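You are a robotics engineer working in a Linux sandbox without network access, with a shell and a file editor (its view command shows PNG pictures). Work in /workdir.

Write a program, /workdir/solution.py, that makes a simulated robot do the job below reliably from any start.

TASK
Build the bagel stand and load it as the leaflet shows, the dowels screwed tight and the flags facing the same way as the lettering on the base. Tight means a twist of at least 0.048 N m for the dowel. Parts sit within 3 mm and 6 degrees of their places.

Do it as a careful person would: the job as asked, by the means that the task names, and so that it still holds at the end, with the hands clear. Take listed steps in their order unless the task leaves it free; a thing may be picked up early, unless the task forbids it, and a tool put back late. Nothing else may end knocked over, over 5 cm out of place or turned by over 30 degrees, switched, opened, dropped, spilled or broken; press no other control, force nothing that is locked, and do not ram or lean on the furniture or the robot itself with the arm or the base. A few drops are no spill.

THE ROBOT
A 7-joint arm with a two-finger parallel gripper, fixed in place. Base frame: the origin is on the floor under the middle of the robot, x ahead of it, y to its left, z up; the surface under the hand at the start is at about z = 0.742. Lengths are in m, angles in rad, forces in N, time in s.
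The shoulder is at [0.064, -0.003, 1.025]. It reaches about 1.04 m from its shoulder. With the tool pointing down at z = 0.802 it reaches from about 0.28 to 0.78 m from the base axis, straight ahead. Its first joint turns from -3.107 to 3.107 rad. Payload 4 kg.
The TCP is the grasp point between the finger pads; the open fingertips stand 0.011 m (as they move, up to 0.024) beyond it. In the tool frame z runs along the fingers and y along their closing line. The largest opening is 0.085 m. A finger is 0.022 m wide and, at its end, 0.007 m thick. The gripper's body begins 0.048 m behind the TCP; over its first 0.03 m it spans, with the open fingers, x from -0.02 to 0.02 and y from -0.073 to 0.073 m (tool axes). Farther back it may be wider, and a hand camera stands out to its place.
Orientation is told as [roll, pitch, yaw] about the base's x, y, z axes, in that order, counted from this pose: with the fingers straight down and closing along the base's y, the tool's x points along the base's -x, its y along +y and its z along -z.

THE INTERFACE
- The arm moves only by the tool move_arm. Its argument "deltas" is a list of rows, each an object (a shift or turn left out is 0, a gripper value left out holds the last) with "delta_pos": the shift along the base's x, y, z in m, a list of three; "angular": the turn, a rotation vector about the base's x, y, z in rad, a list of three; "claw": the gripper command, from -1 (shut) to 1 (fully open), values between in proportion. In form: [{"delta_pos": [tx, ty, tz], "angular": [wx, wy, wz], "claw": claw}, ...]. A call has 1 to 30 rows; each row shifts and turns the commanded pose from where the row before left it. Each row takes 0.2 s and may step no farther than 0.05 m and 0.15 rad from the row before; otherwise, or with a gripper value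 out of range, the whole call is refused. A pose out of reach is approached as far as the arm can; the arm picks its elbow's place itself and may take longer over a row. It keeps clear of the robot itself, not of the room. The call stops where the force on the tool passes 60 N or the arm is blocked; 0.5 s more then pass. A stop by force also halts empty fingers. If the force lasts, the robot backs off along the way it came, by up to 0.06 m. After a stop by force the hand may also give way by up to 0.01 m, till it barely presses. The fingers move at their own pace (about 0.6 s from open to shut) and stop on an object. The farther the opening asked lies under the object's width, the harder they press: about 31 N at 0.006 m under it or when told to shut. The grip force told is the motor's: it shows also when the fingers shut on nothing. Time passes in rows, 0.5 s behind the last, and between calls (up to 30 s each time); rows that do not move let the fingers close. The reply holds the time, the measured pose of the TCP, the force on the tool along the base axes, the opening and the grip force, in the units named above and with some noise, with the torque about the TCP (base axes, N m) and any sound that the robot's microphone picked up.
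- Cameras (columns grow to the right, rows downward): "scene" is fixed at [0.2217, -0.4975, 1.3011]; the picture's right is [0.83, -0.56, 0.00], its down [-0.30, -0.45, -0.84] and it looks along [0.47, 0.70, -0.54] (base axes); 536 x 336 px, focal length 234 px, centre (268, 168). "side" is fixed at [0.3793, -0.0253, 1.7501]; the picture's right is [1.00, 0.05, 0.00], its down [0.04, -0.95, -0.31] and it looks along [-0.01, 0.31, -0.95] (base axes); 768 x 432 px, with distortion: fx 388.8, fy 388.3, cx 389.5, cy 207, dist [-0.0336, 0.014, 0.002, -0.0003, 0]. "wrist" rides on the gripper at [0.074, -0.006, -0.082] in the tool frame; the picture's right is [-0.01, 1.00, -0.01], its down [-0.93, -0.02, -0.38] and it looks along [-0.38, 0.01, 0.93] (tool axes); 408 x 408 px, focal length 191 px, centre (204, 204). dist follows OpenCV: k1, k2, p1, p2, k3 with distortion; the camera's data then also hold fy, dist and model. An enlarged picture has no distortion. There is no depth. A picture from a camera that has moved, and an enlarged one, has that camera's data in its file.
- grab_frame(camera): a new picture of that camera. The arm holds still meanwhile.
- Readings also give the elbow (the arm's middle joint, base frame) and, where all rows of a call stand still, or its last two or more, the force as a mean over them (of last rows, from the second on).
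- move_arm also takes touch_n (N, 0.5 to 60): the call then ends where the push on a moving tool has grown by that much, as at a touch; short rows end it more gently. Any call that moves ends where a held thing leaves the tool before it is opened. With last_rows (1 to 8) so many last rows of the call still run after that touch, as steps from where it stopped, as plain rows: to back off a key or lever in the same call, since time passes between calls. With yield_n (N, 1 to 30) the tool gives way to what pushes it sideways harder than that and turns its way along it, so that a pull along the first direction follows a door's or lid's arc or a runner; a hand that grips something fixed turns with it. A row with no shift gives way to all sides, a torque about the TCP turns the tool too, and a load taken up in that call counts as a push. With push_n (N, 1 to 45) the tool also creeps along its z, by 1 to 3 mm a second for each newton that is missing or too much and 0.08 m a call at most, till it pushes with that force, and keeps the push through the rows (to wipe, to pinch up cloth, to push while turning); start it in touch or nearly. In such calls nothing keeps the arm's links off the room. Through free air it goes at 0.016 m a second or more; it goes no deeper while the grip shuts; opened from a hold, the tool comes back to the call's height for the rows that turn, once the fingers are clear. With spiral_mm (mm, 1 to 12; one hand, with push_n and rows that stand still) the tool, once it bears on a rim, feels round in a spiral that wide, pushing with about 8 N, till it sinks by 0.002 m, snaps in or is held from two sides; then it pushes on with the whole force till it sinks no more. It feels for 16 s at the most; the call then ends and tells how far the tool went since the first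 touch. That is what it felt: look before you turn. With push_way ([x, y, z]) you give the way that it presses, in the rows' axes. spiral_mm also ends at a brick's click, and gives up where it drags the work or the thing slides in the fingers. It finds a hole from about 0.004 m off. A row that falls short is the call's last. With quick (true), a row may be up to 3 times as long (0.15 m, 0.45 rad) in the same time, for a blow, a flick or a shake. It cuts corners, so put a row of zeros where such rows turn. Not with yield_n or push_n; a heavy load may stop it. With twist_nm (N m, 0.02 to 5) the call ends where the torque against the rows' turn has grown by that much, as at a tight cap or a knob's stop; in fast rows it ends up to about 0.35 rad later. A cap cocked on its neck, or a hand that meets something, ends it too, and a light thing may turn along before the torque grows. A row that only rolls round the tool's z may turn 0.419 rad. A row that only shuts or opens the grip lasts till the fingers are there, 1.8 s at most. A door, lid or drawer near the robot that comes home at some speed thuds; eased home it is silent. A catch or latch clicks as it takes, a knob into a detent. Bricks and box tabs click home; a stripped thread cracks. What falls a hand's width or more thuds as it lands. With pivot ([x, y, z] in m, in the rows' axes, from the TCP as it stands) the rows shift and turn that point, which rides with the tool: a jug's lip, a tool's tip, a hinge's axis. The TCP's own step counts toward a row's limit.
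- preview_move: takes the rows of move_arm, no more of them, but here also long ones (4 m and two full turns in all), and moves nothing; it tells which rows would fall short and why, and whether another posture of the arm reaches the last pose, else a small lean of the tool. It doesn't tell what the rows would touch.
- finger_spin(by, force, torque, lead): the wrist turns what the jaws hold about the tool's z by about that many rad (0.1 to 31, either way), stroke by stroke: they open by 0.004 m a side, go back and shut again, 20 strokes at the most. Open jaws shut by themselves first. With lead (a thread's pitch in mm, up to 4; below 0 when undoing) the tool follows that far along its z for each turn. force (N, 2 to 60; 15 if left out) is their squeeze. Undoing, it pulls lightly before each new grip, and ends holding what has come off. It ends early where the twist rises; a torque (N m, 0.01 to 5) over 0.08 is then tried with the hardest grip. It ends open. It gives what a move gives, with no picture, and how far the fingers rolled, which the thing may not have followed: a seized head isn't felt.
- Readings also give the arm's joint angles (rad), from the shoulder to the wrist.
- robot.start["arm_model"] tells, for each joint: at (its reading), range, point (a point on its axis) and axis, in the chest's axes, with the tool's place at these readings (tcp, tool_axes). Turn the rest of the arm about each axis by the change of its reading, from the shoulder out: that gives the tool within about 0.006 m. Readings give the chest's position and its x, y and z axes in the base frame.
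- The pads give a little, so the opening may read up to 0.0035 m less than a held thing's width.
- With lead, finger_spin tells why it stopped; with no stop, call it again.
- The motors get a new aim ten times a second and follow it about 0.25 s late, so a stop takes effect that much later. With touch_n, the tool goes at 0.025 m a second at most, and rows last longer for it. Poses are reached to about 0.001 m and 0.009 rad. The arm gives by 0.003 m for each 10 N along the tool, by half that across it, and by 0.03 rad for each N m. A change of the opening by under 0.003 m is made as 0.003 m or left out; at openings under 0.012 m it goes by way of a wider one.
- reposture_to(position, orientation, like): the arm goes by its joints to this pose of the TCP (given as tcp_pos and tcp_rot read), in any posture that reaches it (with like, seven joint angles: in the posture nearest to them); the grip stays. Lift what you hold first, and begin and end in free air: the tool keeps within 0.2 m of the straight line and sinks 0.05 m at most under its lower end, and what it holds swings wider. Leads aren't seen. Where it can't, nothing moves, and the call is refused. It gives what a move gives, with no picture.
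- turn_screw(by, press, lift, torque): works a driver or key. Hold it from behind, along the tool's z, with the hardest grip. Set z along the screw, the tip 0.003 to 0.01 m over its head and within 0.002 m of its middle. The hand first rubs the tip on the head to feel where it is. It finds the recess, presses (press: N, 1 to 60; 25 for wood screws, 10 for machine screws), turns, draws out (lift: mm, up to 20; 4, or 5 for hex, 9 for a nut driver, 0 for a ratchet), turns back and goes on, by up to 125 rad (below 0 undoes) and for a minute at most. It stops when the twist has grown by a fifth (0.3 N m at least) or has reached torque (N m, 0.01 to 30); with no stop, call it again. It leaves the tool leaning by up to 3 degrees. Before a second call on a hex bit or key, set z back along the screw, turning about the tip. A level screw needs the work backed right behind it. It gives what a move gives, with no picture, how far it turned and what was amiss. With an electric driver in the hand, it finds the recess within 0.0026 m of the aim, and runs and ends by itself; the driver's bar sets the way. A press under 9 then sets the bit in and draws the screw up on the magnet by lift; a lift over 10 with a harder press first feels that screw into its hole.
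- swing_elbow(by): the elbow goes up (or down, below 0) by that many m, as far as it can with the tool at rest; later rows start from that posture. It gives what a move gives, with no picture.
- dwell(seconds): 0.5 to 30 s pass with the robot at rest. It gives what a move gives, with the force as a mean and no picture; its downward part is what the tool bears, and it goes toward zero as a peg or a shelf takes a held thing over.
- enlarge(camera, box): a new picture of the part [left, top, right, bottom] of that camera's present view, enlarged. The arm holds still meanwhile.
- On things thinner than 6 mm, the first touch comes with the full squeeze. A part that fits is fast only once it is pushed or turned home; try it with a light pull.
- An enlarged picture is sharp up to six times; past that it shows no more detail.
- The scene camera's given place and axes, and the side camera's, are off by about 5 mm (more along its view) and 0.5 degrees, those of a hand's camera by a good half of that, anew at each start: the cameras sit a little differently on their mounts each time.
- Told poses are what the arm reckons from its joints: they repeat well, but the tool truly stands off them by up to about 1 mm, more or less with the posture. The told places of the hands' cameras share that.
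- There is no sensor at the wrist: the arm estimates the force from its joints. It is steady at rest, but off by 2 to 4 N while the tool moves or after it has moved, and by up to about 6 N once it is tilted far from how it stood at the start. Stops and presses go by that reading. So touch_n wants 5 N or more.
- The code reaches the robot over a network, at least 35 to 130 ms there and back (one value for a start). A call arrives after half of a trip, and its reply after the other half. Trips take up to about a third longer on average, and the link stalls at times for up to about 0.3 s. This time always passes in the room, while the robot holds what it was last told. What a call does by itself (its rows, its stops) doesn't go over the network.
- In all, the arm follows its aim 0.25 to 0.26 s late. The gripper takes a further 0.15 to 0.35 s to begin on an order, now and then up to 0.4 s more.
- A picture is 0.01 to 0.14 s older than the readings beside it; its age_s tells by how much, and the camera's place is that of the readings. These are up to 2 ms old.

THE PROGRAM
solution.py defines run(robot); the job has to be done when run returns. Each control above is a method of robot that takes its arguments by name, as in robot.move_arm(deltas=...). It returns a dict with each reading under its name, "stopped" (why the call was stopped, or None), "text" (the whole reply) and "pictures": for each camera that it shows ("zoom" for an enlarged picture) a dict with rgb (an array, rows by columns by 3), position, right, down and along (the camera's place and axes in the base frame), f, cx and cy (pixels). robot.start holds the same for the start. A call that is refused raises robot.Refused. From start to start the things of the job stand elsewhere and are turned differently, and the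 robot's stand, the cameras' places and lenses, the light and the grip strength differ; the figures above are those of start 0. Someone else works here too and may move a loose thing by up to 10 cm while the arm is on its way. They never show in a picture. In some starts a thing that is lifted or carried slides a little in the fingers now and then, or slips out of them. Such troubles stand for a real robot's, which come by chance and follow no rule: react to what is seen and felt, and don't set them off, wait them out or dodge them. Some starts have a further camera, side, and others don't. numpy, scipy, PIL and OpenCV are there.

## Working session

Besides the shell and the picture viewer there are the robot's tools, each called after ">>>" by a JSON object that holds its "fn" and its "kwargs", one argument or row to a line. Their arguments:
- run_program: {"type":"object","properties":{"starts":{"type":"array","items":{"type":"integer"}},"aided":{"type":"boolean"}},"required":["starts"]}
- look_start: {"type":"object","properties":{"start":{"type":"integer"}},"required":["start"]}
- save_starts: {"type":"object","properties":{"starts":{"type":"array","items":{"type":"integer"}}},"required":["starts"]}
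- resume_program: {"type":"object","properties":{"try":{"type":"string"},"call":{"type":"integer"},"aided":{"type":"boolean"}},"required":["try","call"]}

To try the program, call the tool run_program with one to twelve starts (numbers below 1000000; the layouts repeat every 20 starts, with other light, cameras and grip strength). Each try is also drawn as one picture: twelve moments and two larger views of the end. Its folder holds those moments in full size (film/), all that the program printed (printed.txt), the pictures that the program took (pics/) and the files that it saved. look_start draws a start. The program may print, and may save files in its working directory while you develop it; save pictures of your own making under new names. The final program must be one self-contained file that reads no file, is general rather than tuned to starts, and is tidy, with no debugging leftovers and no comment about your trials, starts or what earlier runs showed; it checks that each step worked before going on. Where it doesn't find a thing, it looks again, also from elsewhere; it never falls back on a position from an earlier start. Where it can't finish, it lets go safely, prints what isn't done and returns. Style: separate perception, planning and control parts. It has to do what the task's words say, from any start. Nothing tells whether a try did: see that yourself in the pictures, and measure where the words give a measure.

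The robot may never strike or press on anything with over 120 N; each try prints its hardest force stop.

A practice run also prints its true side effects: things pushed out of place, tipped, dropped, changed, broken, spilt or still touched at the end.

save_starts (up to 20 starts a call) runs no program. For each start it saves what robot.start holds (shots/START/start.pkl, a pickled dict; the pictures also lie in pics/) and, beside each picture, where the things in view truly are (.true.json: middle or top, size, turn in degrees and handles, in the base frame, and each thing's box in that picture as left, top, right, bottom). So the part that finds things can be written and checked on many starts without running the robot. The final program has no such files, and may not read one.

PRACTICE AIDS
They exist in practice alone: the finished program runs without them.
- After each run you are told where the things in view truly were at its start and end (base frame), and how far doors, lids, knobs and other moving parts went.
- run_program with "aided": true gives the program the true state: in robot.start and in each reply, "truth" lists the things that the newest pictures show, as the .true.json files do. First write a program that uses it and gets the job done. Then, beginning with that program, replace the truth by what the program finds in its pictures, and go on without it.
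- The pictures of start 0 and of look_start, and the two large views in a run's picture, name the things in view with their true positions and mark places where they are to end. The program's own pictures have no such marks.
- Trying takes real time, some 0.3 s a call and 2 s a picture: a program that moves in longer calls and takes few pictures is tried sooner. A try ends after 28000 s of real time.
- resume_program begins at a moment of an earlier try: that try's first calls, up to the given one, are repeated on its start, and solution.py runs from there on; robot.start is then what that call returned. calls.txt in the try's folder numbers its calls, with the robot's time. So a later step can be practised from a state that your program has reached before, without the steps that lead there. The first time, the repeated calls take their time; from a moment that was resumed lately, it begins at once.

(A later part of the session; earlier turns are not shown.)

```bash
cd /workdir && cat src/4_control.py | sed -n 1,380p
```

```text
# ========================================================================= control

DOWN_AXES = np.diag([-1.0, 1.0, -1.0])
ATTEMPTS = 6
TIGHTENING_TORQUE = 0.07
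SOFT_GRIP, LEAST_FIRM_GRIP = 0.8, 3.0
# Misfits, in tolerances: those that get a part straightened at each look, and the most that
# measuring errors can explain.
NOTABLE_MISFITS, MOST_MISFIT = (0.65, 0.75, 0.9), 1.5
# How far a part is aimed off, ahead and sideways, at each try to get it into place.
FEELING_AIMS = 0.002 * np.array([(0, 0), (0, 0), (1, 0), (-1, 0), (0, 0), (0, 1), (0, -1), (0, 0),
                                 (2, 0), (-2, 0), (0, 0)])
# How far past its entry a part is lowered by feel, and how far it must get to count as entered.
ENTRY_DEPTHS = dict(dowel=(0.012, 0.005), collar=(0.018, 0.014), bagel=(0.018, 0.014),
                    flag=(0.022, 0.007))
SURVEY_SHIFTS = 0, 0.15, -0.15
# Bearings from that of the base, and distances from the shoulder.
SEARCH_SPOTS = (0, 0.5), (0, 0.72), (0.45, 0.6), (-0.45, 0.6), (0.8, 0.6), (-0.8, 0.6)
# The hand's roll, lean and height over the base.
CALIBRATION_STATIONS = (2, 0, 0.18), (0, 0.5, 0.2), (-2, 0, 0.18), (-1, 0.3, 0.22), (1, 0.3, 0.22)


class Setback(Exception):
    """A step went wrong in a way that another attempt may mend."""


class Arm:
    """Moves the arm and the gripper, and keeps their latest readings."""

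    def __init__(self, robot, reach):
        self.robot, self.reach, self.state = robot, reach, robot.start

    @property
    def pose(self):
        axes = Rotation.from_euler("xyz", self.state["tcp_rot"]).as_matrix() @ DOWN_AXES
        return pose_of(self.state["tcp_pos"], axes)

    @property
    def opening(self):
        return self.state["opening"]

    @property
    def squeeze(self):
        return self.state["finger_force"]

    @property
    def posture(self):
        return np.array(self.state["joint angles"])

    def mean_squeeze(self, level):
        """The grip force, averaged till it is clear on which side of a level it lies."""
        readings = [self.squeeze]
        while len(readings) < 6 and abs(np.mean(readings) - level) * len(readings) < 0.65:
            self.state = self.robot.dwell(seconds=0.5)
            readings.append(self.squeeze)
        return np.mean(readings)

    def is_at(self, goal, distance, angle):
        return is_near(self.pose, goal, distance, angle)

    def follow(self, way, **options):
        """Go through closely spaced poses. Tells whether nothing stopped the arm."""
        rows = [dict(delta_pos=(b - a)[:3, 3].tolist(),
                     angular=turn_vector(b[:3, :3] @ a[:3, :3].T).tolist())
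                for a, b in itertools.pairwise([self.pose, *way, way[-1]])]
        for first in range(0, len(rows), 30):
            self.state = self.robot.move_arm(deltas=rows[first:first + 30], **options)
            if self.state["stopped"]:
                return False
        return True

    def slide(self, goal, step=0.02, **options):
        return self.follow(line_between(self.pose, goal, step, 0.1), **options)

    def take_posture(self, posture):
        """Go there by the joints or, where that is refused, along the same way in rows."""
        pose = self.reach.tool_pose(posture)
        angles = Rotation.from_matrix(pose[:3, :3] @ DOWN_AXES).as_euler("xyz")
        try:
            self.state = self.robot.reposture_to(
                position=pose[:3, 3].tolist(), orientation=angles.tolist(), like=posture.tolist())
        except self.robot.Refused:
            way = map(self.reach.tool_pose, postures_between(self.posture, posture, 0.06))
            return self.follow([step for leg in itertools.pairwise([self.pose, *way])
                                for step in line_between(*leg, 0.03, 0.1)])
        return not self.state["stopped"]

    def swing(self, postures):
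        return all(self.take_posture(posture)
                   for leg in itertools.pairwise([self.posture, *postures])
                   for posture in postures_between(*leg, 1.2))

    def travel(self, route, goal):
        return ((self.is_at(route.lifted, 0.003, 1) or self.slide(route.lifted, 0.03))
                and self.swing(route.postures[1:])
                and (self.is_at(goal, 0.003, 0.02) or self.slide(goal, 0.03)))

    def rise(self, height, step=0.02):
        return self.slide(shifted(self.pose, height * UP), step)

    def settle(self, goal):
        """Take out what is left of the error after a move. Tiny steps overshoot, so are halved."""
        if not self.is_at(goal, 0.001, 0.01):
            self.slide(goal)
        if not self.is_at(goal, 0.0005, 0.005):
            self.slide(shifted(goal, (self.pose - goal)[:3, 3] / 2))

    def set_opening(self, width):
        claw = float(np.clip(2 * width / MAX_OPENING - 1, -1, 1))
        self.state = self.robot.move_arm(deltas=[dict(claw=claw)] * 2)
        if self.state["stopped"]:
            self.state = self.robot.move_arm(deltas=[dict(claw=claw)] * 2)

    def screw_in(self):
        """Spin what stands between the fingers. Tells whether it took the tightening torque."""
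        self.state = self.robot.finger_spin(by=28, force=15, torque=TIGHTENING_TORQUE,
                                            lead=THREAD_LEAD_MM)
        return "torque asked" in (self.state["stopped"] or "")


class Camera:
    """Takes enlarged pictures with the hand's camera and returns them as views."""

    def __init__(self, robot, arm):
        self.robot, self.arm = robot, arm
        picture = robot.grab_frame(camera="wrist")["pictures"]["wrist"]
        self.mount = inverse(arm.pose) @ told_pose(picture)
        self.f, self.size = picture["f"], min(picture["rgb"].shape[:2])
        self.centre = np.array([picture["cx"], picture["cy"]])
        self.mount_error, self.cast = np.eye(4), None

    def _enlarge(self, left, top, side):
        box = [int(left), int(top), int(left) + int(side), int(top) + int(side)]
        picture = self.robot.enlarge(camera="wrist", box=box)["pictures"]["zoom"]
        hand = [apply(self.arm.pose, piece) for piece in finger_pieces(self.arm.opening) + [PALM]]
        cast = paper_colour(picture["rgb"]) if self.cast is None else self.cast
        return View(picture, self.mount_error, cast, hand)

    def wide(self):
        """Two views that cover what the camera sees beyond the fingers."""
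        side = int(0.68 * self.size)
        return [self._enlarge(left, 0, side) for left in (0, self.size - side)]

    def close_up(self, points, margin):
        """A view that just holds these points and a margin round them."""
        local = apply(inverse(self.arm.pose @ self.mount @ self.mount_error), points).reshape(-1, 3)
        depth = np.maximum(local[:, 2:], 0.02)
        low, high = [np.clip(self.centre + self.f * pick((local[:, :2] + side) / depth, axis=0),
                             0, self.size) for pick, side in ((np.min, -margin), (np.max, margin))]
        side = np.clip(np.max(high - low), self.size / 6, 0.9 * self.size)
        return self._enlarge(*np.clip((low + high - side) / 2, 0, self.size - side), side)


class Pilot:
    """Takes the hand and its camera from place to place, clear of what is on the table."""

    def __init__(self, robot):
        self.scene, self.reach = Scene(), Reach(robot.start)
        self.arm = Arm(robot, self.reach)
        self.camera = Camera(robot, self.arm)
        self.planner = Planner(self.scene, self.reach, self.camera.mount)

    def go(self, goal, load=None):
        """Travel through free air; a load is given in the tool frame."""
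        arm = self.arm
        if not arm.travel(self.planner.route(arm.pose, arm.posture, goal, arm.opening, load), goal):
            raise Setback(f"the arm stopped on its way ({arm.state['stopped']})")
        if not arm.is_at(goal, 0.004, 0.03):
            self.reach.failed.append(goal)
            raise Setback("a pose is out of reach")

    def look_at(self, points, margin, slant, **options):
        """Go where the camera sees these points well, and take a view of them."""
        pose = self.planner.viewpoint(points[::len(points) // 24 + 1], slant, self.arm.pose,
                                      self.arm.opening, **options)
        if pose is None:
            raise Setback("there is no place to look from")
        self.go(pose)
        return self.camera.close_up(points, margin)

    def look_around(self, points, margin, slant, count=2, **options):
        """Views of these points from directions well apart."""
        views = []

        def side_cost(side):
            used = np.array([bearing(view.eye - points.mean(axis=0)) for view in views])
            return 3 * np.sum(np.abs(np.abs(wrap(side - used)) - (1.7 if count == 2 else 2.0)))

        for _ in range(count):
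            views.append(self.look_at(points, margin, slant, side_cost=side_cost, **options))
        return views

    def hover(self, azimuth, far=False):
        """Go high over the near or the far part of the table."""
        radius, height, pitch = (0.68, 0.42, 0.1) if far else (0.55, 0.46, -0.25)
        azimuth = min(azimuth, MOST_AZIMUTH - 0.07)
        eye = self.reach.spot(azimuth, radius, self.scene.table + height)
        self.go(self.planner.camera_at(eye, azimuth, pitch))


class Scout:
    """Looks for things, and keeps the scene up to date with what it sees."""

    def __init__(self, pilot):
        self.pilot, self.scene, self.reach = pilot, pilot.scene, pilot.reach
        self.camera, self.planner = pilot.camera, pilot.planner
        self.ahead = self.reach.azimuth(pilot.arm.pose[:3, 3])

    def sight_holes(self, base_pose, scale, doubt):
        sightings = []
        for number, hole in enumerate(hole_places(base_pose, scale)):
            view = self.camera.close_up(hole, doubt + 0.008)
            pixel = find_insert(view, hole, doubt)
            if pixel is not None:
                sightings.append((view, number, pixel))
        return sightings

    def search_base(self):
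        """A rough pose of the bare base and sightings of its three holes."""
        for offset in (0, -0.6, 0.6, -0.3, 0.3, -1.0, 1.0):
            self.pilot.hover(self.ahead + offset)
            views = self.camera.wide()
            for guess in base_candidates(views, views[0].eye, TABLE_GUESS, base_shape(), 0.55):
                sightings = self.sight_holes(guess.pose, 1.0, 0.028)
                if len(sightings) == 3:
                    return guess.pose, sightings
        raise Setback("the base is nowhere to be seen")

    def measure_base(self):
        """Locate the base and calibrate the camera, by the holes as seen from several sides."""
        guess, sightings = self.search_base()
        pose, scale, _, _ = calibrate(sightings, guess)
        azimuth = self.reach.azimuth(pose[:3, 3])
        for count, (roll, lean, height) in enumerate(CALIBRATION_STATIONS, 1):
            over = pose[:3, 3] + height * UP - 0.08 * lean * toward(azimuth + roll)
            self.pilot.go(pose_of(over, hand_axes(azimuth + roll, lean)))
            sightings += self.sight_holes(pose, scale, 0.018)
            pose, scale, mount_error, miss = calibrate(sightings, guess)
            if miss > 0.0015:
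                raise Setback("the views of the base's holes disagree")
            self.camera.mount_error = mount_error
            if count >= 3 and len(sightings) >= 14 - count:
                self.scene.set_base(pose, scale)
                self.ahead = azimuth
                return
        raise Setback("the base's holes are seen too seldom")

    def track_base(self, views):
        """Make sure that the stand is where it was, or else locate it anew."""
        scene, known = self.scene, self.scene.base
        seen = refine(known, [view.without(scene.fitted) for view in views], BASE_SLACK)
        if seen.match > FAIR_MATCH and np.abs(seen.points - known.points).max() < 0.004:
            return
        guesses = base_candidates(views, known.position, scene.table, known.shape, 0.25)
        seen = max([seen] + [refine(guess, views, BASE_SLACK) for guess in guesses],
                   key=lambda base: base.match - level_distance(base.pose, known.pose))
        seen = fit(seen, self.pilot.look_around(seen.points, 0.02, 0.3), BASE_SLACK / 2)
        if seen.match < 0.35:
            raise Setback("the stand is nowhere to be seen")
        reversed_ends = seen.pose[:3, 0] @ known.pose[:3, 0] < 0
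        scene.set_base(seen.spun(np.pi * reversed_ends).pose, scene.scale)

    def find_parts(self, views, middle, radius, doubted):
        """Bring the scene's loose parts round a point into line with these views.

        Doubted parts are kept only if they are seen again. Parts in new places are strays.
        """
        scene, before = self.scene, self.scene.loose
        views = [view.without(scene.fitted + scene.strays).screened_by(scene.boards)
                 for view in views]
        scene.loose = [old for old in before
                       if old.stray or not (old in doubted or is_gone(old, views))]
        chart = TableMap(views, middle, radius)
        found = [thing for part in kit_parts(scene.shapes)
                 if scene.missing(part) and (part.kind != "dowel" or len(views) > 1)
                 for thing in find_standing(chart, part, scene.table)
                 if distance_outside(scene.base.points[:, :2], thing.middle[None]) > 0]
        for part in found:
            if scene.stages and not part.hidden_under:
                part.stray = not any(overlap(part, old) for old in before)
        scene.note(found + [refine(old, views, RESTING_SLACK[old.kind])
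                            for old in doubted if not old.stray])

    def overview(self, shift):
        """Views of the whole table. The first ones set the colour cast for all that follow."""
        views = []
        for offset, far in ((-0.55, False), (-0.3, True), (0.3, True), (0.55, False), (0, False)):
            self.pilot.hover(self.ahead + shift + offset, far)
            views += self.camera.wide()
        if self.camera.cast is None:
            self.camera.cast = np.median([view.cast for view in views], axis=0)
            for view in views:
                view.cast = self.camera.cast
        return views

    def survey(self, views):
        """Note anew where the stand and the loose parts are, by an overview."""
        self.track_base(views)
        self.find_parts(views, self.scene.base.position, 0.6, self.scene.loose)

    def read_leaflet(self):
        """Find the leaflet and the parts of the kit, and take over the leaflet's stages."""
        scene = self.scene
        for views in map(self.overview, SURVEY_SHIFTS):
            if readings := [read for view in views for read in read_leaflets(view, scene.table)]:
                leaflet = best_of(readings)
                scene.boards = [leaflet.board]
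                self.survey(views)
                scene.stages = job_stages(leaflet)
                return
        raise Setback("the leaflet is nowhere to be seen")

    def find_front(self):
        """Turn the base's frame so that the lettered side is its front."""
        base, scores = self.scene.base, {}
        for side in (1, -1):
            face, outward = side_face(base, side), bearing(side * base.pose[:3, 1])
            view = self.pilot.look_at(face[::23, ::20].reshape(-1, 3), 0.012, 0.55, distance=0.36,
                                      side_cost=lambda side: 4 * abs(wrap(side - outward)))
            scores[side] = lettering_score(view, face)
        if scores[1] > scores[-1]:
            self.scene.base = base.spun(np.pi)

    def find_stray(self, views, part, spot, reach):
        scene = self.scene
        return find_tumbled(views, part, scene.base, scene.fixed + scene.loose, spot, reach)

    def examine(self, guess):
        """Look at a stray from three sides, and note how it lies if it is there."""
        scene = self.scene
        scene.forget(guess)
        with scene.assuming(guess):
            views = self.pilot.look_around(guess.points, 0.04, 0.55, 3)
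        reach = 0.025 + np.ptp(guess.points, axis=0).max() / 2
        seen = self.find_stray(views, guess, guess.middle, reach)
        seen = levelled(right_way_round(seen, views), (scene.table, scene.base.position[2]))
        scene.note([replace(seen, stray=True)])

    def search(self, spot):
        """Look round a spot for the parts that aren't accounted for, however they lie."""
        scene, spot = self.scene, np.append(spot[:2], self.scene.table)
        views = self.pilot.look_around(spot[None], 0.2, 0.45, 3, distance=0.42)
        for part in scene.unaccounted:
            guesses = sorted((self.find_stray(views, part, spot + shift, 0.1)
                              for shift in corners((-0.1, 0.1), (-0.1, 0.1), (0,))),
                             key=lambda guess: -guess.match)
            for guess in spread_out(guesses, 2, 0.03):
                if guess.match > 0.4 and alike(part, scene.unaccounted):
                    self.examine(guess)

    def round_up(self):
        """Look closely at strays and doubtful parts, and search for those not accounted for."""
        scene = self.scene
        for part in list(scene.loose):
            if part.stray or part.hidden_under or part.match < SURE_MATCH:
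                with suppress(Setback):
                    self.revisit(part)
        spots = [] if scene.last_handled is None else [scene.last_handled]
        spots += [self.reach.spot(self.ahead + aside, radius, 0) for aside, radius in SEARCH_SPOTS]
        for spot in spots:
            if scene.unaccounted:
                with suppress(Setback):
                    self.search(spot)

    def revisit(self, known):
        """Look closely at where a part was last seen."""
        if known.stray:
            self.examine(known)
            return
        if known.kind == "dowel":
            views = self.pilot.look_around(known.points, 0.05, 0.6)
        else:
            views = [self.pilot.look_at(known.points, 0.1, 0.25, distance=0.33)]
        doubted = [old for old in self.scene.loose if overlap(old, known)]
        self.find_parts(views, known.middle, 0.16, doubted)

    def parts_for(self, steps):
        """Pairs of one of these steps and a part for it, each freshly looked at in its turn."""
```

```bash
cd /workdir && cat src/1_geometry.py
```

```text
"""Build the bagel stand and load it as its leaflet shows.

The file has four parts: geometry (frames and the shapes of things), perception
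(pictures to poses), planning (poses to grasps and paths) and control (the job).
Poses are 4 x 4 matrices in the base frame; units are m, rad and N.
"""
import copy
import itertools
from contextlib import contextmanager, suppress
from dataclasses import dataclass, field, replace
from functools import cache, cached_property

import cv2
import numpy as np
from scipy.ndimage import maximum_filter
from scipy.optimize import least_squares
from scipy.spatial import ConvexHull
from scipy.spatial.transform import Rotation
from scipy.stats.qmc import Halton

# ======================================================================== geometry

UP = np.array([0.0, 0.0, 1.0])
inverse = np.linalg.inv
norm = np.linalg.norm


def unit(v):
    return v / np.maximum(norm(v, axis=-1, keepdims=True), 1e-12)


def wrap(angle, period=2 * np.pi):
    return (angle + period / 2) % period - period / 2


def toward(angle):
    """The level unit vector with this bearing."""
    return np.array([np.cos(angle), np.sin(angle), 0.0])


def bearing(v):
    return np.arctan2(v[1], v[0])


def angle_between(a, b):
    return np.arctan2(norm(np.cross(a, b)), a @ b)


def turn(rotation_vector):
    return cv2.Rodrigues(np.asarray(rotation_vector, float))[0]


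def turn_vector(axes):
    return Rotation.from_matrix(axes).as_rotvec()


def pose_of(position=(0, 0, 0), axes=np.eye(3)):
    pose = np.eye(4)
    pose[:3, :3], pose[:3, 3] = axes, position
    return pose


def upright(position, yaw=0.0):
    return pose_of(position, turn(yaw * UP))


def shifted(pose, shift):
    return pose_of(pose[:3, 3] + shift, pose[:3, :3])


def apply(pose, points):
    return np.asarray(points, float) @ pose[:3, :3].T + pose[:3, 3]


def tilt_of(pose):
    return angle_between(pose[:3, 2], UP)


def level_distance(a, b):
    return norm(a[:2, 3] - b[:2, 3])


def is_near(a, b, distance, angle):
    return norm((a - b)[:3, 3]) < distance and norm(turn_vector(a[:3, :3].T @ b[:3, :3])) < angle


def circle(radius, z, count=32):
    angles = np.arange(count) * 2 * np.pi / count
    return np.column_stack([radius * np.cos(angles), radius * np.sin(angles), np.full(count, z)])


def lathe(*profile):
    """Points on a solid of revolution whose profile is given as (radius, z) pairs."""
    return np.vstack([circle(radius, z) for radius, z in profile])


def corners(*spans):
    return np.array(list(itertools.product(*spans)), float)


@dataclass
class Solid:
    """A box with rounded upright edges; with the greatest rounding, a cylinder."""
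    pose: np.ndarray
    half: np.ndarray
    rounding: float = 0.0

    def distance(self, points):
        """Signed distance of points from the surface."""
        local = np.abs((points - self.pose[:3, 3]) @ self.pose[:3, :3]) - self.half
        across = self._corner(local[..., 0] + self.rounding, local[..., 1] + self.rounding)
        return self._corner(across - self.rounding, local[..., 2])

    def shrunk(self, by):
        return Solid(self.pose, np.maximum(self.half - by, 0), max(self.rounding - by, 0))

    @staticmethod
    def _corner(a, b):
        return np.hypot(np.maximum(a, 0), np.maximum(b, 0)) + np.minimum(np.maximum(a, b), 0)


def block(length, width, bottom, top):
    return Solid(pose_of((bottom + top) / 2 * UP), np.array([length, width, top - bottom]) / 2)


def cylinder(radius, bottom, top):
    return replace(block(2 * radius, 2 * radius, bottom, top), rounding=radius)


# ---- The kit, at its nominal size. Each part's z runs up its axis as it sits in the stand.

PITCH = 0.09
BASE_LENGTH, BASE_WIDTH, BASE_HEIGHT, INSERT_RADIUS = 0.27, 0.095, 0.030, 0.004
DOWEL_RADIUS, POST_HEIGHT, STUD_RADIUS, STUD_LENGTH = 0.006, 0.135, 0.003, 0.012
THREAD_LEAD_MM, THREAD_TRAVEL = 1.0, 0.004
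RACK_FLOOR, RACK_RADIUS, CUP_HEIGHT, CUP_RADIUS = 0.006, 0.03, 0.034, 0.016
COLLAR_RADIUS, COLLAR_HEIGHT, COLLAR_BORE, COLLAR_CHAMFER = 0.027, 0.016, 0.0066, 0.002
BAGEL_RADIUS, BAGEL_HEIGHT, BAGEL_BORE = 0.0296, 0.023, 0.0092
SOCKET_RADIUS, SOCKET_HEIGHT, SOCKET_DEPTH = 0.013, 0.022, 0.018
PLATE_WIDTH, PLATE_HEIGHT, PLATE_THICKNESS = 0.05, 0.03, 0.004
FALLEN_TILT = dict(dowel=np.pi / 2, collar=np.pi, bagel=np.pi, flag=1.92)


@dataclass
class Shape:
    """A thing's form: convex pieces and sharp rims to see it by, solids to keep clear of."""
    pieces: list
    solids: list
    rims: list = field(default_factory=list)
    bore: float = 0.0

    def scaled(self, k):
        solids = [Solid(pose_of(s.pose[:3, 3] * k), s.half * k, s.rounding * k)
                  for s in self.solids]
        return Shape([p * k for p in self.pieces], solids, [r * k for r in self.rims],
                     self.bore * k)

    @cached_property
    def points(self):
        return np.vstack(self.pieces)

    @property
    def bottom(self):
        return self.points[:, 2].min()

    @property
    def height(self):
        return np.ptp(self.points[:, 2])

    @property
    def middle(self):
        return (self.bottom + self.height / 2) * UP

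    def distance(self, points):
        outer = np.min([solid.distance(points) for solid in self.solids], axis=0)
        return np.maximum(outer, self.bore - norm(points[:, :2], axis=1)) if self.bore else outer

    def solids_at(self, pose):
        return [replace(solid, pose=pose @ solid.pose) for solid in self.solids]


def base_shape():
    """Origin: the middle hole. The lettering is on the side toward -y."""
    x, y = np.array([-0.5, 0.5]) * BASE_LENGTH, np.array([-0.5, 0.5]) * BASE_WIDTH
    return Shape([corners(x, y, (-BASE_HEIGHT, 0))],
                 [block(BASE_LENGTH, BASE_WIDTH, -BASE_HEIGHT, 0)], [corners(x, y, (0,))])


def dowel_shape():
    """Origin: the middle of its top."""
    shaft = lathe((DOWEL_RADIUS, -POST_HEIGHT), (DOWEL_RADIUS, -0.005), (0.004, 0))
    foot = -POST_HEIGHT - STUD_LENGTH
    stud = lathe((STUD_RADIUS, -POST_HEIGHT), (STUD_RADIUS, foot + 0.001), (0.002, foot))
    return Shape([shaft, stud], [cylinder(DOWEL_RADIUS, -POST_HEIGHT, 0)])


def collar_shape():
    """Origin: its middle."""
    top = COLLAR_HEIGHT / 2
    rims = [circle(COLLAR_RADIUS, top), circle(COLLAR_BORE + COLLAR_CHAMFER, top),
            circle(COLLAR_BORE, top - COLLAR_CHAMFER)]
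    return Shape([lathe((COLLAR_RADIUS, -top), (COLLAR_RADIUS, top))],
                 [cylinder(COLLAR_RADIUS, -top, top)], rims, COLLAR_BORE)


def bagel_shape():
    """Origin: its middle."""
    top, tube = BAGEL_HEIGHT / 2, (BAGEL_RADIUS - BAGEL_BORE) / 2
    loop = circle(1, 0, 20)[:, [0, 2, 1]]
    section = np.sign(loop) * np.abs(loop) ** 0.85 * [tube, 0, top] + [BAGEL_BORE + tube, 0, 0]
    sections = [section @ turn(a * UP).T for a in np.linspace(0, 2 * np.pi, 25)]
    return Shape([np.vstack(pair) for pair in zip(sections, sections[1:])],
                 [cylinder(BAGEL_RADIUS, -top, top)], bore=BAGEL_BORE)


def flag_shape():
    """Origin: where the plate meets the socket. The plate runs along x."""
    x, y = np.array([-0.5, 0.5]) * PLATE_WIDTH, np.array([-0.5, 0.5]) * PLATE_THICKNESS
    socket = lathe((SOCKET_RADIUS, -SOCKET_HEIGHT), (SOCKET_RADIUS, 0))
    return Shape([socket, corners(x, y, (0, PLATE_HEIGHT))],
                 [cylinder(SOCKET_RADIUS, -SOCKET_HEIGHT, 0),
                  block(PLATE_WIDTH, PLATE_THICKNESS, 0, PLATE_HEIGHT)])


def board_shape(width, height):
    """The leaflet with its prop. Origin: the middle of the page, which faces +z."""
    return Shape([corners((-width / 2, width / 2), (-height / 2, height / 2), (0,))],
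                 [block(width, height, -0.008, 0.004),
                  block(width - 0.06, height - 0.06, -0.07, -0.01)])


def kit_shapes(scale):
    makers = dict(base=base_shape, dowel=dowel_shape, collar=collar_shape, bagel=bagel_shape,
                  flag=flag_shape)
    return {kind: make().scaled(scale) for kind, make in makers.items()}


@dataclass(eq=False)
class Thing:
    """A shape at a pose. Below the height hidden_under, it is inside something else.

    A stray is a part that has left its first place, and so may lie any way up.
    """
    kind: str
    colour: str
    shape: Shape
    pose: np.ndarray
    match: float = 0.0
    hidden_under: float = 0.0
    stray: bool = False

    @property
    def is_ring(self):
        return self.shape.bore > 0

    @property
    def position(self):
        return self.pose[:3, 3]

    @property
    def points(self):
        return apply(self.pose, self.shape.points)

    @property
    def middle(self):
        return apply(self.pose, self.shape.middle)

    @property
    def spine(self):
        """Points along its axis, from its foot to its top."""
        heights = self.shape.bottom + np.linspace(0, self.shape.height, 13)
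        return apply(self.pose, np.outer(heights, UP))

    @property
    def body(self):
        """Points that stand for all the room that it takes up."""
        return np.vstack([self.points, self.spine])

    @property
    def pieces(self):
        return [apply(self.pose, piece) for piece in self.shape.pieces]

    @property
    def solids(self):
        return self.shape.solids_at(self.pose)

    def at(self, pose):
        return replace(self, pose=pose)

    def spun(self, angle):
        """The thing turned about its own axis."""
        return self.at(self.pose @ upright((0, 0, 0), angle))

    def resting(self, spot, axes=np.eye(3)):
        """The thing with these axes, its middle over a spot and its lowest point level with it."""
        place = spot - axes @ self.shape.middle
        return self.at(pose_of([*place[:2], spot[2] - (self.shape.points @ axes[2]).min()], axes))

    def overturned(self):
        """The thing with its top and its foot exchanged."""
        return self.at(self.pose @ pose_of(2 * self.shape.middle, turn([0, np.pi, 0])))


# ---- The hand, in the tool frame. The camera stands out toward +x.

MAX_OPENING, PAD_HALF_WIDTH, PAD_LENGTH = 0.085, 0.011, 0.0375


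def hand_axes(heading, lean=0.0):
    """Tool axes with the camera's side toward heading and the fingers leaning out that way."""
    x = np.cos(lean) * toward(heading) + np.sin(lean) * UP
    z = np.sin(lean) * toward(heading) - np.cos(lean) * UP
    return np.column_stack([x, toward(heading - np.pi / 2), z])


def finger_reach(opening):
    """How far the fingertips stand beyond the TCP; they swing forward as they shut."""
    return np.interp(opening, [0.0, 0.02, 0.035, 0.052, 0.07, MAX_OPENING],
                     [0.024, 0.0238, 0.0227, 0.0203, 0.0161, 0.011])


def finger_pieces(opening):
    """Convex pieces of both fingers with their links, each as the corners of a sheared box."""
    tip, inner, pad = finger_reach(opening), opening / 2, (-PAD_HALF_WIDTH, PAD_HALF_WIDTH)
    root = tip - PAD_LENGTH

    def link(x, near, near_z, far, far_z):
        return np.array([(a, y[k], z) for a in (-x, x) for k in (0, 1)
                         for y, z in ((far, far_z), (near, near_z))])

    finger = [corners(pad, (inner, inner + 0.007), (root, tip)),
              corners(pad, (inner + 0.007, inner + 0.014), (root, tip - 0.004)),
              link(0.015, (inner, inner + 0.016), root, (inner, inner + 0.033), root - 0.01),
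              link(0.019, (inner, inner + 0.033), root - 0.01, (0.01, 0.066 + inner / 6), -0.085)]
    return finger + [piece * [1, -1, 1] for piece in finger]


PALM = corners((-0.02, 0.02), (-0.03, 0.03), (-0.1, -0.048))
```

```bash
cd /workdir && sed -n 1,420p src/3_planning.py
```

```text
# ======================================================================== planning

TABLE_GUESS = 0.742
BAGEL_COUNTS = dict(golden=3, brown=2, lime=3)
PLACE_TOLERANCE, TURN_TOLERANCE = 0.003, np.radians(6)
LEAST_GAP, EASY_GAP, TRAVEL_GAP, TRAVEL_HEIGHT = 0.0012, 0.015, 0.025, 0.14
FINGERTIP_GAP, APPROACH = 0.0022, 0.05
MOST_WRIST_USE = np.array([0.8, 0.93, 0.78])
MOST_AZIMUTH = 1.65  # farther to the left, the arm meets the robot's own mast
DETOUR_COST = 0.25
# Costs of letting a ring slide the last way down its post; a bagel has the play to land askew.
DROP_COSTS = dict(collar=50, bagel=170)
# The hand's roll and lean.
DRAGGING_STANCES = *((0.4 * k, 0) for k in range(-6, 7)), (0, 0.4), (0, 0.8)
# Tilts from which a part that is let go on the table comes upright or, at worst, stands on edge.
SETTLING_TILTS = dict(dowel=(), collar=(0, 0.3, 0.6, 0.9), flag=(0, 0.1, 0.2, 0.3, 0.4),
                      bagel=(0, 0.3, 0.6, 0.9, 1.2, 1.35, 1.45, 1.6))


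@dataclass(frozen=True)
class Step:
    """A part to go on a post, with the nominal height of its origin over the base's top."""
    kind: str
    colour: str
    post: int
    height: float

    def __str__(self):
        return f"{self.colour} {self.kind} on the {('left', 'middle', 'right')[self.post]}"


def alike(part, others):
    """Those of the things or steps that are of the same kind and colour as this one."""
    return [other for other in others if (other.kind, other.colour) == (part.kind, part.colour)]


def job_stages(leaflet):
    """The leaflet's numbered stages in their order, each as steps whose order is free."""
    def stage(kind, colours, height, layer=0):
        return [Step(kind, colour, post, height) for post, colour in enumerate(colours)
                if layer < BAGEL_COUNTS.get(colour, 1)]

    layers = [stage("bagel", leaflet.bagels, COLLAR_HEIGHT + (layer + 0.5) * BAGEL_HEIGHT, layer)
              for layer in range(max(BAGEL_COUNTS.values()))]
    return [stage("dowel", ["beech"] * 3, POST_HEIGHT),
            stage("collar", ["white"] * 3, COLLAR_HEIGHT / 2), *layers,
            stage("flag", leaflet.flags, POST_HEIGHT - SOCKET_DEPTH + SOCKET_HEIGHT)]


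class Scene:
    """What is known to be on the table."""

    def __init__(self):
        self.table, self.scale, self.shapes, self.base = TABLE_GUESS, 1.0, kit_shapes(1.0), None
        self.boards, self.cups, self.loose, self.work_area = [], [], [], []
        self.stages, self.done, self.last_handled = [], [], None

    def set_base(self, pose, scale):
        self.scale, self.shapes = scale, kit_shapes(scale)
        self.table = pose[2, 3] - BASE_HEIGHT * scale
        self.base = Thing("base", "wood", self.shapes["base"], pose)
        self.work_area += list(self.base.points[:, :2])

    def seat(self, step):
        """The part of a step, where it belongs."""
        place = self.scale * np.array([(step.post - 1) * PITCH, 0, step.height])
        return Thing(step.kind, step.colour, self.shapes[step.kind],
                     self.base.pose @ pose_of(place), hidden_under=self.base.position[2] + 0.001)

    def post(self, number):
        return self.seat(Step("dowel", "beech", number, POST_HEIGHT))

    def entry(self, step):
        """Where a step's part first meets the stand: a dowel at a hole, others at a post's top."""
        if step.kind == "dowel":
            return hole_places(self.base.pose, self.scale)[step.post]
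        return self.post(step.post).position

    def misfit(self, step, part):
        """How far a part is beside or over its seat, or turned against it, in tolerances."""
        error = inverse(turned_like(self.seat(step), part).pose) @ part.pose
        shift = np.maximum(error[:3, 3], [-1, -1, 0])
        return max(norm(shift) / PLACE_TOLERANCE, norm(turn_vector(error[:3, :3])) / TURN_TOLERANCE)

    @property
    def strays(self):
        return [part for part in self.loose if part.stray]

    @property
    def fitted(self):
        return [self.seat(step) for step in self.done]

    @property
    def fixed(self):
        """What stays where it is, other than the base."""
        return self.boards + self.fitted

    @property
    def posts(self):
        return [thing for thing in self.fitted if thing.kind == "dowel"]

    @property
    def exposed_steps(self):
        """The steps done whose parts can shift and lie open from above: flags and top bagels."""
        return [step for step in self.done if step.kind in ("bagel", "flag")
                and all(other.height <= step.height for other in alike(step, self.done))]

    @property
    def open_stages(self):
        """What is left of the stages, in their order."""
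        stages = [[step for step in stage if step not in self.done] for stage in self.stages]
        return [stage for stage in stages if stage]

    def solids(self, but=None):
        things = [self.base] + self.fixed + self.loose if self.base else []
        return [block(4, 4, 0, self.table)] + self.cups + [
            solid for thing in things if thing is not but for solid in thing.solids]

    @contextmanager
    def assuming(self, thing):
        """Have the hand keep clear of one more thing for a while."""
        self.loose.append(thing)
        try:
            yield
        finally:
            self.loose.remove(thing)

    def forget(self, part):
        self.loose = [other for other in self.loose if not overlap(other, part)]

    def missing(self, part):
        """How many parts like this one are not yet on the stand."""
        count = dict(dowel=3, collar=3).get(part.kind, BAGEL_COUNTS.get(part.colour, 1))
        return count - len(alike(part, self.done))

    @property
    def unaccounted(self):
        """One part of each sort of which some are neither on the stand nor known to lie about."""
        return [part for part in kit_parts(self.shapes)
                if len(alike(part, self.loose)) < self.missing(part)]

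    def has_room_for(self, part):
        """Whether a part can be where it seems to be, without running through anything fixed."""
        fixed = [solid for thing in [self.base] + self.fixed for solid in thing.solids]
        rack = [] if part.hidden_under or part.match > SURE_MATCH else self.cups
        return (all(solid.distance(part.middle) > 0 for solid in fixed)
                and all(solid.distance(part.points).min() > -0.008 for solid in fixed + rack))

    def note(self, found):
        """Take in newly seen loose parts; they replace what was thought to be there."""
        found = best_distinct(filter(self.has_room_for, found))
        kept = [old for old in self.loose if not any(overlap(old, new) for new in found)]
        self.loose = []
        for thing in sorted(found + kept, key=lambda thing: -thing.match):
            if thing.match > SURE_MATCH or len(alike(thing, self.loose)) < self.missing(thing):
                self.loose.append(thing)
        self.work_area += [thing.position[:2] for thing in found if thing.match > SURE_MATCH]
        for dowel in (thing for thing in self.loose if thing.hidden_under and thing in found):
            foot = pose_of(np.append(apply(dowel.pose, dowel.shape.bottom * UP)[:2], self.table))
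            cup = Shape([], [cylinder(CUP_RADIUS, 0, CUP_HEIGHT), cylinder(RACK_RADIUS, 0, 0.008)])
            self.cups = cup.solids_at(foot) + [
                old for old in self.cups if level_distance(old.pose, foot) > 0.02]


# ---- Ways to hold a part.

@dataclass(eq=False)
class Grip:
    """The tool's pose in a held part's frame, the part's width there, the opening to come with.

    The hand may come askew about the z of a hinge; the closing fingers turn the part into line.
    """
    hand: np.ndarray
    width: float
    opening: float
    penalty: float
    skew: float = 0.0
    hinge: np.ndarray = field(default_factory=pose_of)

    @property
    def lean(self):
        return np.arctan2(self.hand[2, 0], -self.hand[2, 2])

    def aligned(self, part):
        """The part as the closing fingers leave it."""
        return part.at(part.pose @ self.hinge @ upright((0, 0, 0), self.skew) @ inverse(self.hinge))

    def hand_at(self, part):
        return self.aligned(part).pose @ self.hand


def backed_off(hand, share=1.0):
    """The hand on its way down to a pose, which is as steep as the pads can slide past a part."""
    return shifted(hand, share * APPROACH * unit(UP - hand[2, 1] * hand[:3, 1]))


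def pinch(axes, height, width, depth, across=0.0):
    """The tool's pose that has a point on the part's axis at a depth behind the fingertips."""
    return pose_of(height * UP - axes @ [across, 0, finger_reach(width) - depth], axes)


def low_pinch(heading, lean, width, room):
    """The tool's pose that has the origin between the pads, which reach only so far under it."""
    sine, cosine = np.sin(abs(lean)), np.cos(lean)
    across = (room / (sine + cosine) - PAD_HALF_WIDTH) * min(1, abs(lean) / 0.5)
    depth = (room - (across + PAD_HALF_WIDTH) * sine) / cosine
    return pinch(hand_axes(heading, lean), 0, width, depth, np.sign(lean) * across)


def fallen_pinch(tilt, height, lean, width, room):
    """A low pinch at a height on the axis of a part that lies tilted back toward the hand."""
    return pose_of(height * UP, turn([-tilt, 0, 0])) @ low_pinch(np.pi / 2, lean, width, room)


def wide_and_narrow(hand, width, penalty):
    return [Grip(hand, width, width + 0.014, penalty),
            Grip(hand, width, width + 0.008, penalty + 0.7)]


def ring_grips(shape):
    """By the rim, clear of what it lies on. A leaning hand can follow it down the post."""
    width, room = 2 * shape.solids[0].half[0], shape.height / 2 - FINGERTIP_GAP
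    for lean, penalty in ((0.65, 0), (0.8, 1.0), (0.3, 0.1), (0.0, 0.1)):
        yield from wide_and_narrow(low_pinch(0, lean, width, room), width, penalty)


def dowel_grips(shape):
    """Near the top. With little lean the camera sees the foot."""
    width = 2 * shape.solids[0].half[0]
    for lean, penalty in ((0.25, 0), (0.0, 0.3), (0.42, 0.8), (0.6, 2.0), (0.8, 5.0)):
        yield Grip(pinch(hand_axes(0, lean), -0.016, width, 0.016), width, 0.032, penalty)


def lying_dowel_grips(shape):
    """Near the top, with so much lean that the hand can stand it up."""
    width = 2 * shape.solids[0].half[0]
    for depth, lean in itertools.product((0.018, 0.045), (0.95, 0.75)):
        hand = fallen_pinch(np.pi / 2, -depth, lean, width, width / 2 - 0.0015)
        yield from wide_and_narrow(hand, width, 30 * depth - lean)


def flag_grips(shape):
    """By the plate's faces, or else by its ends."""
    length, thickness, height = 2 * shape.solids[1].half
    for lean, penalty in ((0.0, 0), (0.3, 0.1), (0.55, 0.4), (0.8, 1.0)):
        depth = 0.013 - 0.004 * lean
        by_faces = pinch(hand_axes(0, lean), 0.6 * height, thickness, depth)
        yield Grip(by_faces, thickness, 0.014, penalty + 0.7)
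        for skew in (0, -0.3, 0.3, -0.6, 0.6):
            yield Grip(by_faces, thickness, 0.03, penalty + 2.5 * abs(skew), skew)
        for slant in (0, -0.25, 0.25):
            by_ends = pinch(hand_axes(np.pi / 2 + slant, lean), 0.45 * height, length, depth)
            yield Grip(by_ends, length, length + 0.018, penalty + 1.2 + 10 * abs(slant))
            yield Grip(by_ends, length, length + 0.008, penalty + 1.9 + 10 * abs(slant))


def grips_for(part):
    """The grips with which a part can be fitted."""
    if part.kind == "dowel" and tilt_of(part.pose) > 0.8:
        return lying_dowel_grips(part.shape)
    return dict(dowel=dowel_grips, flag=flag_grips).get(part.kind, ring_grips)(part.shape)


def fallen_grips(part):
    """Across a part that is on its side or upside down, only to set it down in a better way."""
    width, tilt = 2 * part.shape.solids[0].half[0], FALLEN_TILT[part.kind]
    if part.kind == "dowel":
        holds = [(tilt, -depth, width, width / 2 - 0.0015)
                 for depth in np.linspace(0.015, 0.115, 5)]
    elif part.kind == "flag":
        plate_width = 2 * part.shape.solids[1].half[0]
        holds = [(tilt, -0.016, width, 0.0085), (tilt, 0.004, plate_width, 0.008)]
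    else:
        holds = [(np.pi / 2, 0, width, 0.015), (np.pi / 2, 0, width, 0.006),
                 (tilt, 0, width, part.shape.height / 2 - FINGERTIP_GAP)]
    for (tilt, height, width, room), way, lean in itertools.product(
            holds, (1, -1), (-0.75, -0.4, 0, 0.4, 0.75, 0.95)):
        hand = fallen_pinch(way * tilt, height, lean, width, room)
        yield from wide_and_narrow(hand, width, 0.01 / room)
        if part.kind == "dowel" and abs(part.pose[2, 2]) < 0.05 and 0 < abs(lean) < 0.8:
            hinge = pose_of(height * UP, turn([tilt, 0, 0]))
            for skew in (-0.5, 0.5):
                yield Grip(hand, width, 0.04, 0.03 / room, skew, hinge)


def righting_hand(part, heading, width):
    """About the pose in which the hand takes a fallen part to stand it up."""
    lean, height = (0.75, -0.02) if part.kind == "dowel" else (0.9, 0)
    return shifted(pinch(hand_axes(heading, lean), 0, width, 0.008), apply(part.pose, height * UP))


def look_alikes(part):
    """The part in the poses that its symmetry doesn't tell apart."""
    return [part.spun(2 * angle) for angle in half_turn(2 if part.kind == "flag" else 24)]


def turned_like(seat, part):
    """The seat, spun as far as its symmetry allows toward the way that the part is turned."""
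    spin = bearing(part.pose[:3, 0] @ seat.pose[:3, :3])
    return seat.spun(spin - wrap(spin, np.pi) if seat.kind == "flag" else spin)


def stand_off(seated, hand, entry):
    """The part's pose over and short of the point that it enters by, so that both are in view."""
    back, over = dict(dowel=(0.022, 0.015), flag=(0.036, 0.045)).get(seated.kind, (0.046, 0.015))
    if seated.kind == "dowel" and hand[2, 0] > 0.5:  # the camera looks down past its top
        back += 0.014
    heading = unit(np.cross(UP, hand[:3, 1]))
    return pose_of(entry - back * heading + (over - seated.shape.bottom) * UP, seated.pose[:3, :3])


@dataclass
class Delivery:
    """A held part in its seat, the hand's pose before it goes in, and from how high it's let go."""
    seated: Thing
    waiting: np.ndarray
    drop: float


# ---- The arm and its paths.

class Reach:
    """The arm's kinematics: what it can reach with its elbow up, and in which posture."""

    def __init__(self, start):
        model = start["arm_model"]
        chest = pose_of(start["chest position"], np.array(start["chest axes"]).T)
        self.readings, self.ranges = np.array(model["at"]), np.array(model["range"])
        self.joints = joints = apply(chest, model["point"])
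        self.joint_axes = np.array(model["axis"]) @ chest[:3, :3].T
        self.tool = chest @ pose_of(model["tcp"], np.array(model["tool_axes"]).T)
        self.shoulder = np.append(joints[0, :2], joints[1, 2])
        self.upper_arm, self.forearm = norm(joints[3] - joints[1]), norm(joints[5] - joints[3])
        self.hand_length = norm(self.tool[:3, 3] - joints[5])
        self.failed = []  # poses that the arm was sent to and didn't get to

    def azimuth(self, point):
        return bearing(point - self.shoulder)

    def spot(self, azimuth, radius, z):
        return np.append((self.shoulder + radius * toward(azimuth))[:2], z)

    def tool_pose(self, posture):
        pose = np.eye(4)
        for point, axis, angle in zip(self.joints, self.joint_axes, posture - self.readings):
            axes = turn(angle * axis)
            pose = pose @ pose_of(point - axes @ point, axes)
        return pose @ self.tool

    def wrist_and_elbow(self, pose):
        wrist = pose[:3, 3] - self.hand_length * pose[:3, 2]
        line = wrist - self.shoulder
        span = min(norm(line), self.upper_arm + self.forearm)
        along = (span ** 2 + self.upper_arm ** 2 - self.forearm ** 2) / (2 * span)
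        rise = np.sqrt(max(self.upper_arm ** 2 - along ** 2, 0))
        slope = np.arctan2(line[2], norm(line[:2]))
        upward = np.cos(slope) * UP - np.sin(slope) * toward(bearing(line))
        return wrist, self.shoulder + along * unit(line) + rise * upward

    def postures(self, pose):
        """Joint angles for a pose, with the wrist bent the one way and the other."""
        wrist, elbow = self.wrist_and_elbow(pose)
        first = self.azimuth(wrist)
        upper, fore = [np.pi / 2 - np.arctan2(link[2], link @ toward(first))
                       for link in (elbow - self.shoulder, wrist - elbow)]
        hand = (turn(first * UP) @ turn([0, fore, 0])).T @ pose[:3, :3]
        return [np.array([first, upper, 0, fore - upper, -bearing(way * hand[:, 2]),
                          way * np.arccos(np.clip(hand[2, 2], -1, 1)), bearing(way * hand[2])])
                for way in (1, -1)]

    def posture(self, pose, like=np.zeros(7)):
        return min(self.postures(pose), key=lambda option: norm((option - like)[[4, 6]]))

    def wrist_use(self, posture):
        return np.max(np.abs(posture / self.ranges[:, 1])[4:] / MOST_WRIST_USE)

    def usable_postures(self, pose):
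        usable = [posture for posture in self.postures(pose) if self.wrist_use(posture) <= 1]
        return usable or [self.posture(pose)]

    def detour(self, posture, pose):
        """How far the joints have to turn from a posture to a pose."""
        return min(np.abs(other - posture).max() for other in self.usable_postures(pose))

    def strain(self, pose):
        """0 for an easy pose, about 1 near a joint's end, infinite for one out of reach."""
        wrist = pose[:3, 3] - self.hand_length * pose[:3, 2] - self.shoulder
        stretch = norm(wrist) / (self.upper_arm + self.forearm)
        if not 0.39 < stretch < 0.988 or wrist @ toward(self.azimuth(pose[:3, 3])) < 0.17:
            return np.inf
        use = self.wrist_use(self.posture(pose))
        if use > 1 or bearing(wrist) > MOST_AZIMUTH:
            return np.inf
        failures = sum(norm((pose - other)[:3] * [1, 1, 1, 10]) < 0.6 for other in self.failed)
        return (use ** 4 + max(0, stretch - 0.95) / 0.05 + max(0, 0.46 - stretch) / 0.1
                + max(0, 1 + (bearing(wrist) - MOST_AZIMUTH) / 0.2) + 4 * failures)

    def most_strain(self, *poses):
        return max(map(self.strain, poses))


@dataclass
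class Route:
    """A way through free air: straight up, by the joints through some postures, straight down."""
    lifted: np.ndarray
    postures: list
    over: np.ndarray

    @property
    def length(self):
        """The joints' turn, with a radian more for each leg."""
        return np.sum(np.abs(np.diff(self.postures, axis=0)).max(axis=1) + 1)


def line_between(start, goal, step, turn_step):
    """Poses from just after the start to the goal, at most those steps apart."""
    shift, twist = (goal - start)[:3, 3], turn_vector(goal[:3, :3] @ start[:3, :3].T)
    count = int(np.ceil(max(norm(shift) / step, norm(twist) / turn_step, 1)))
```

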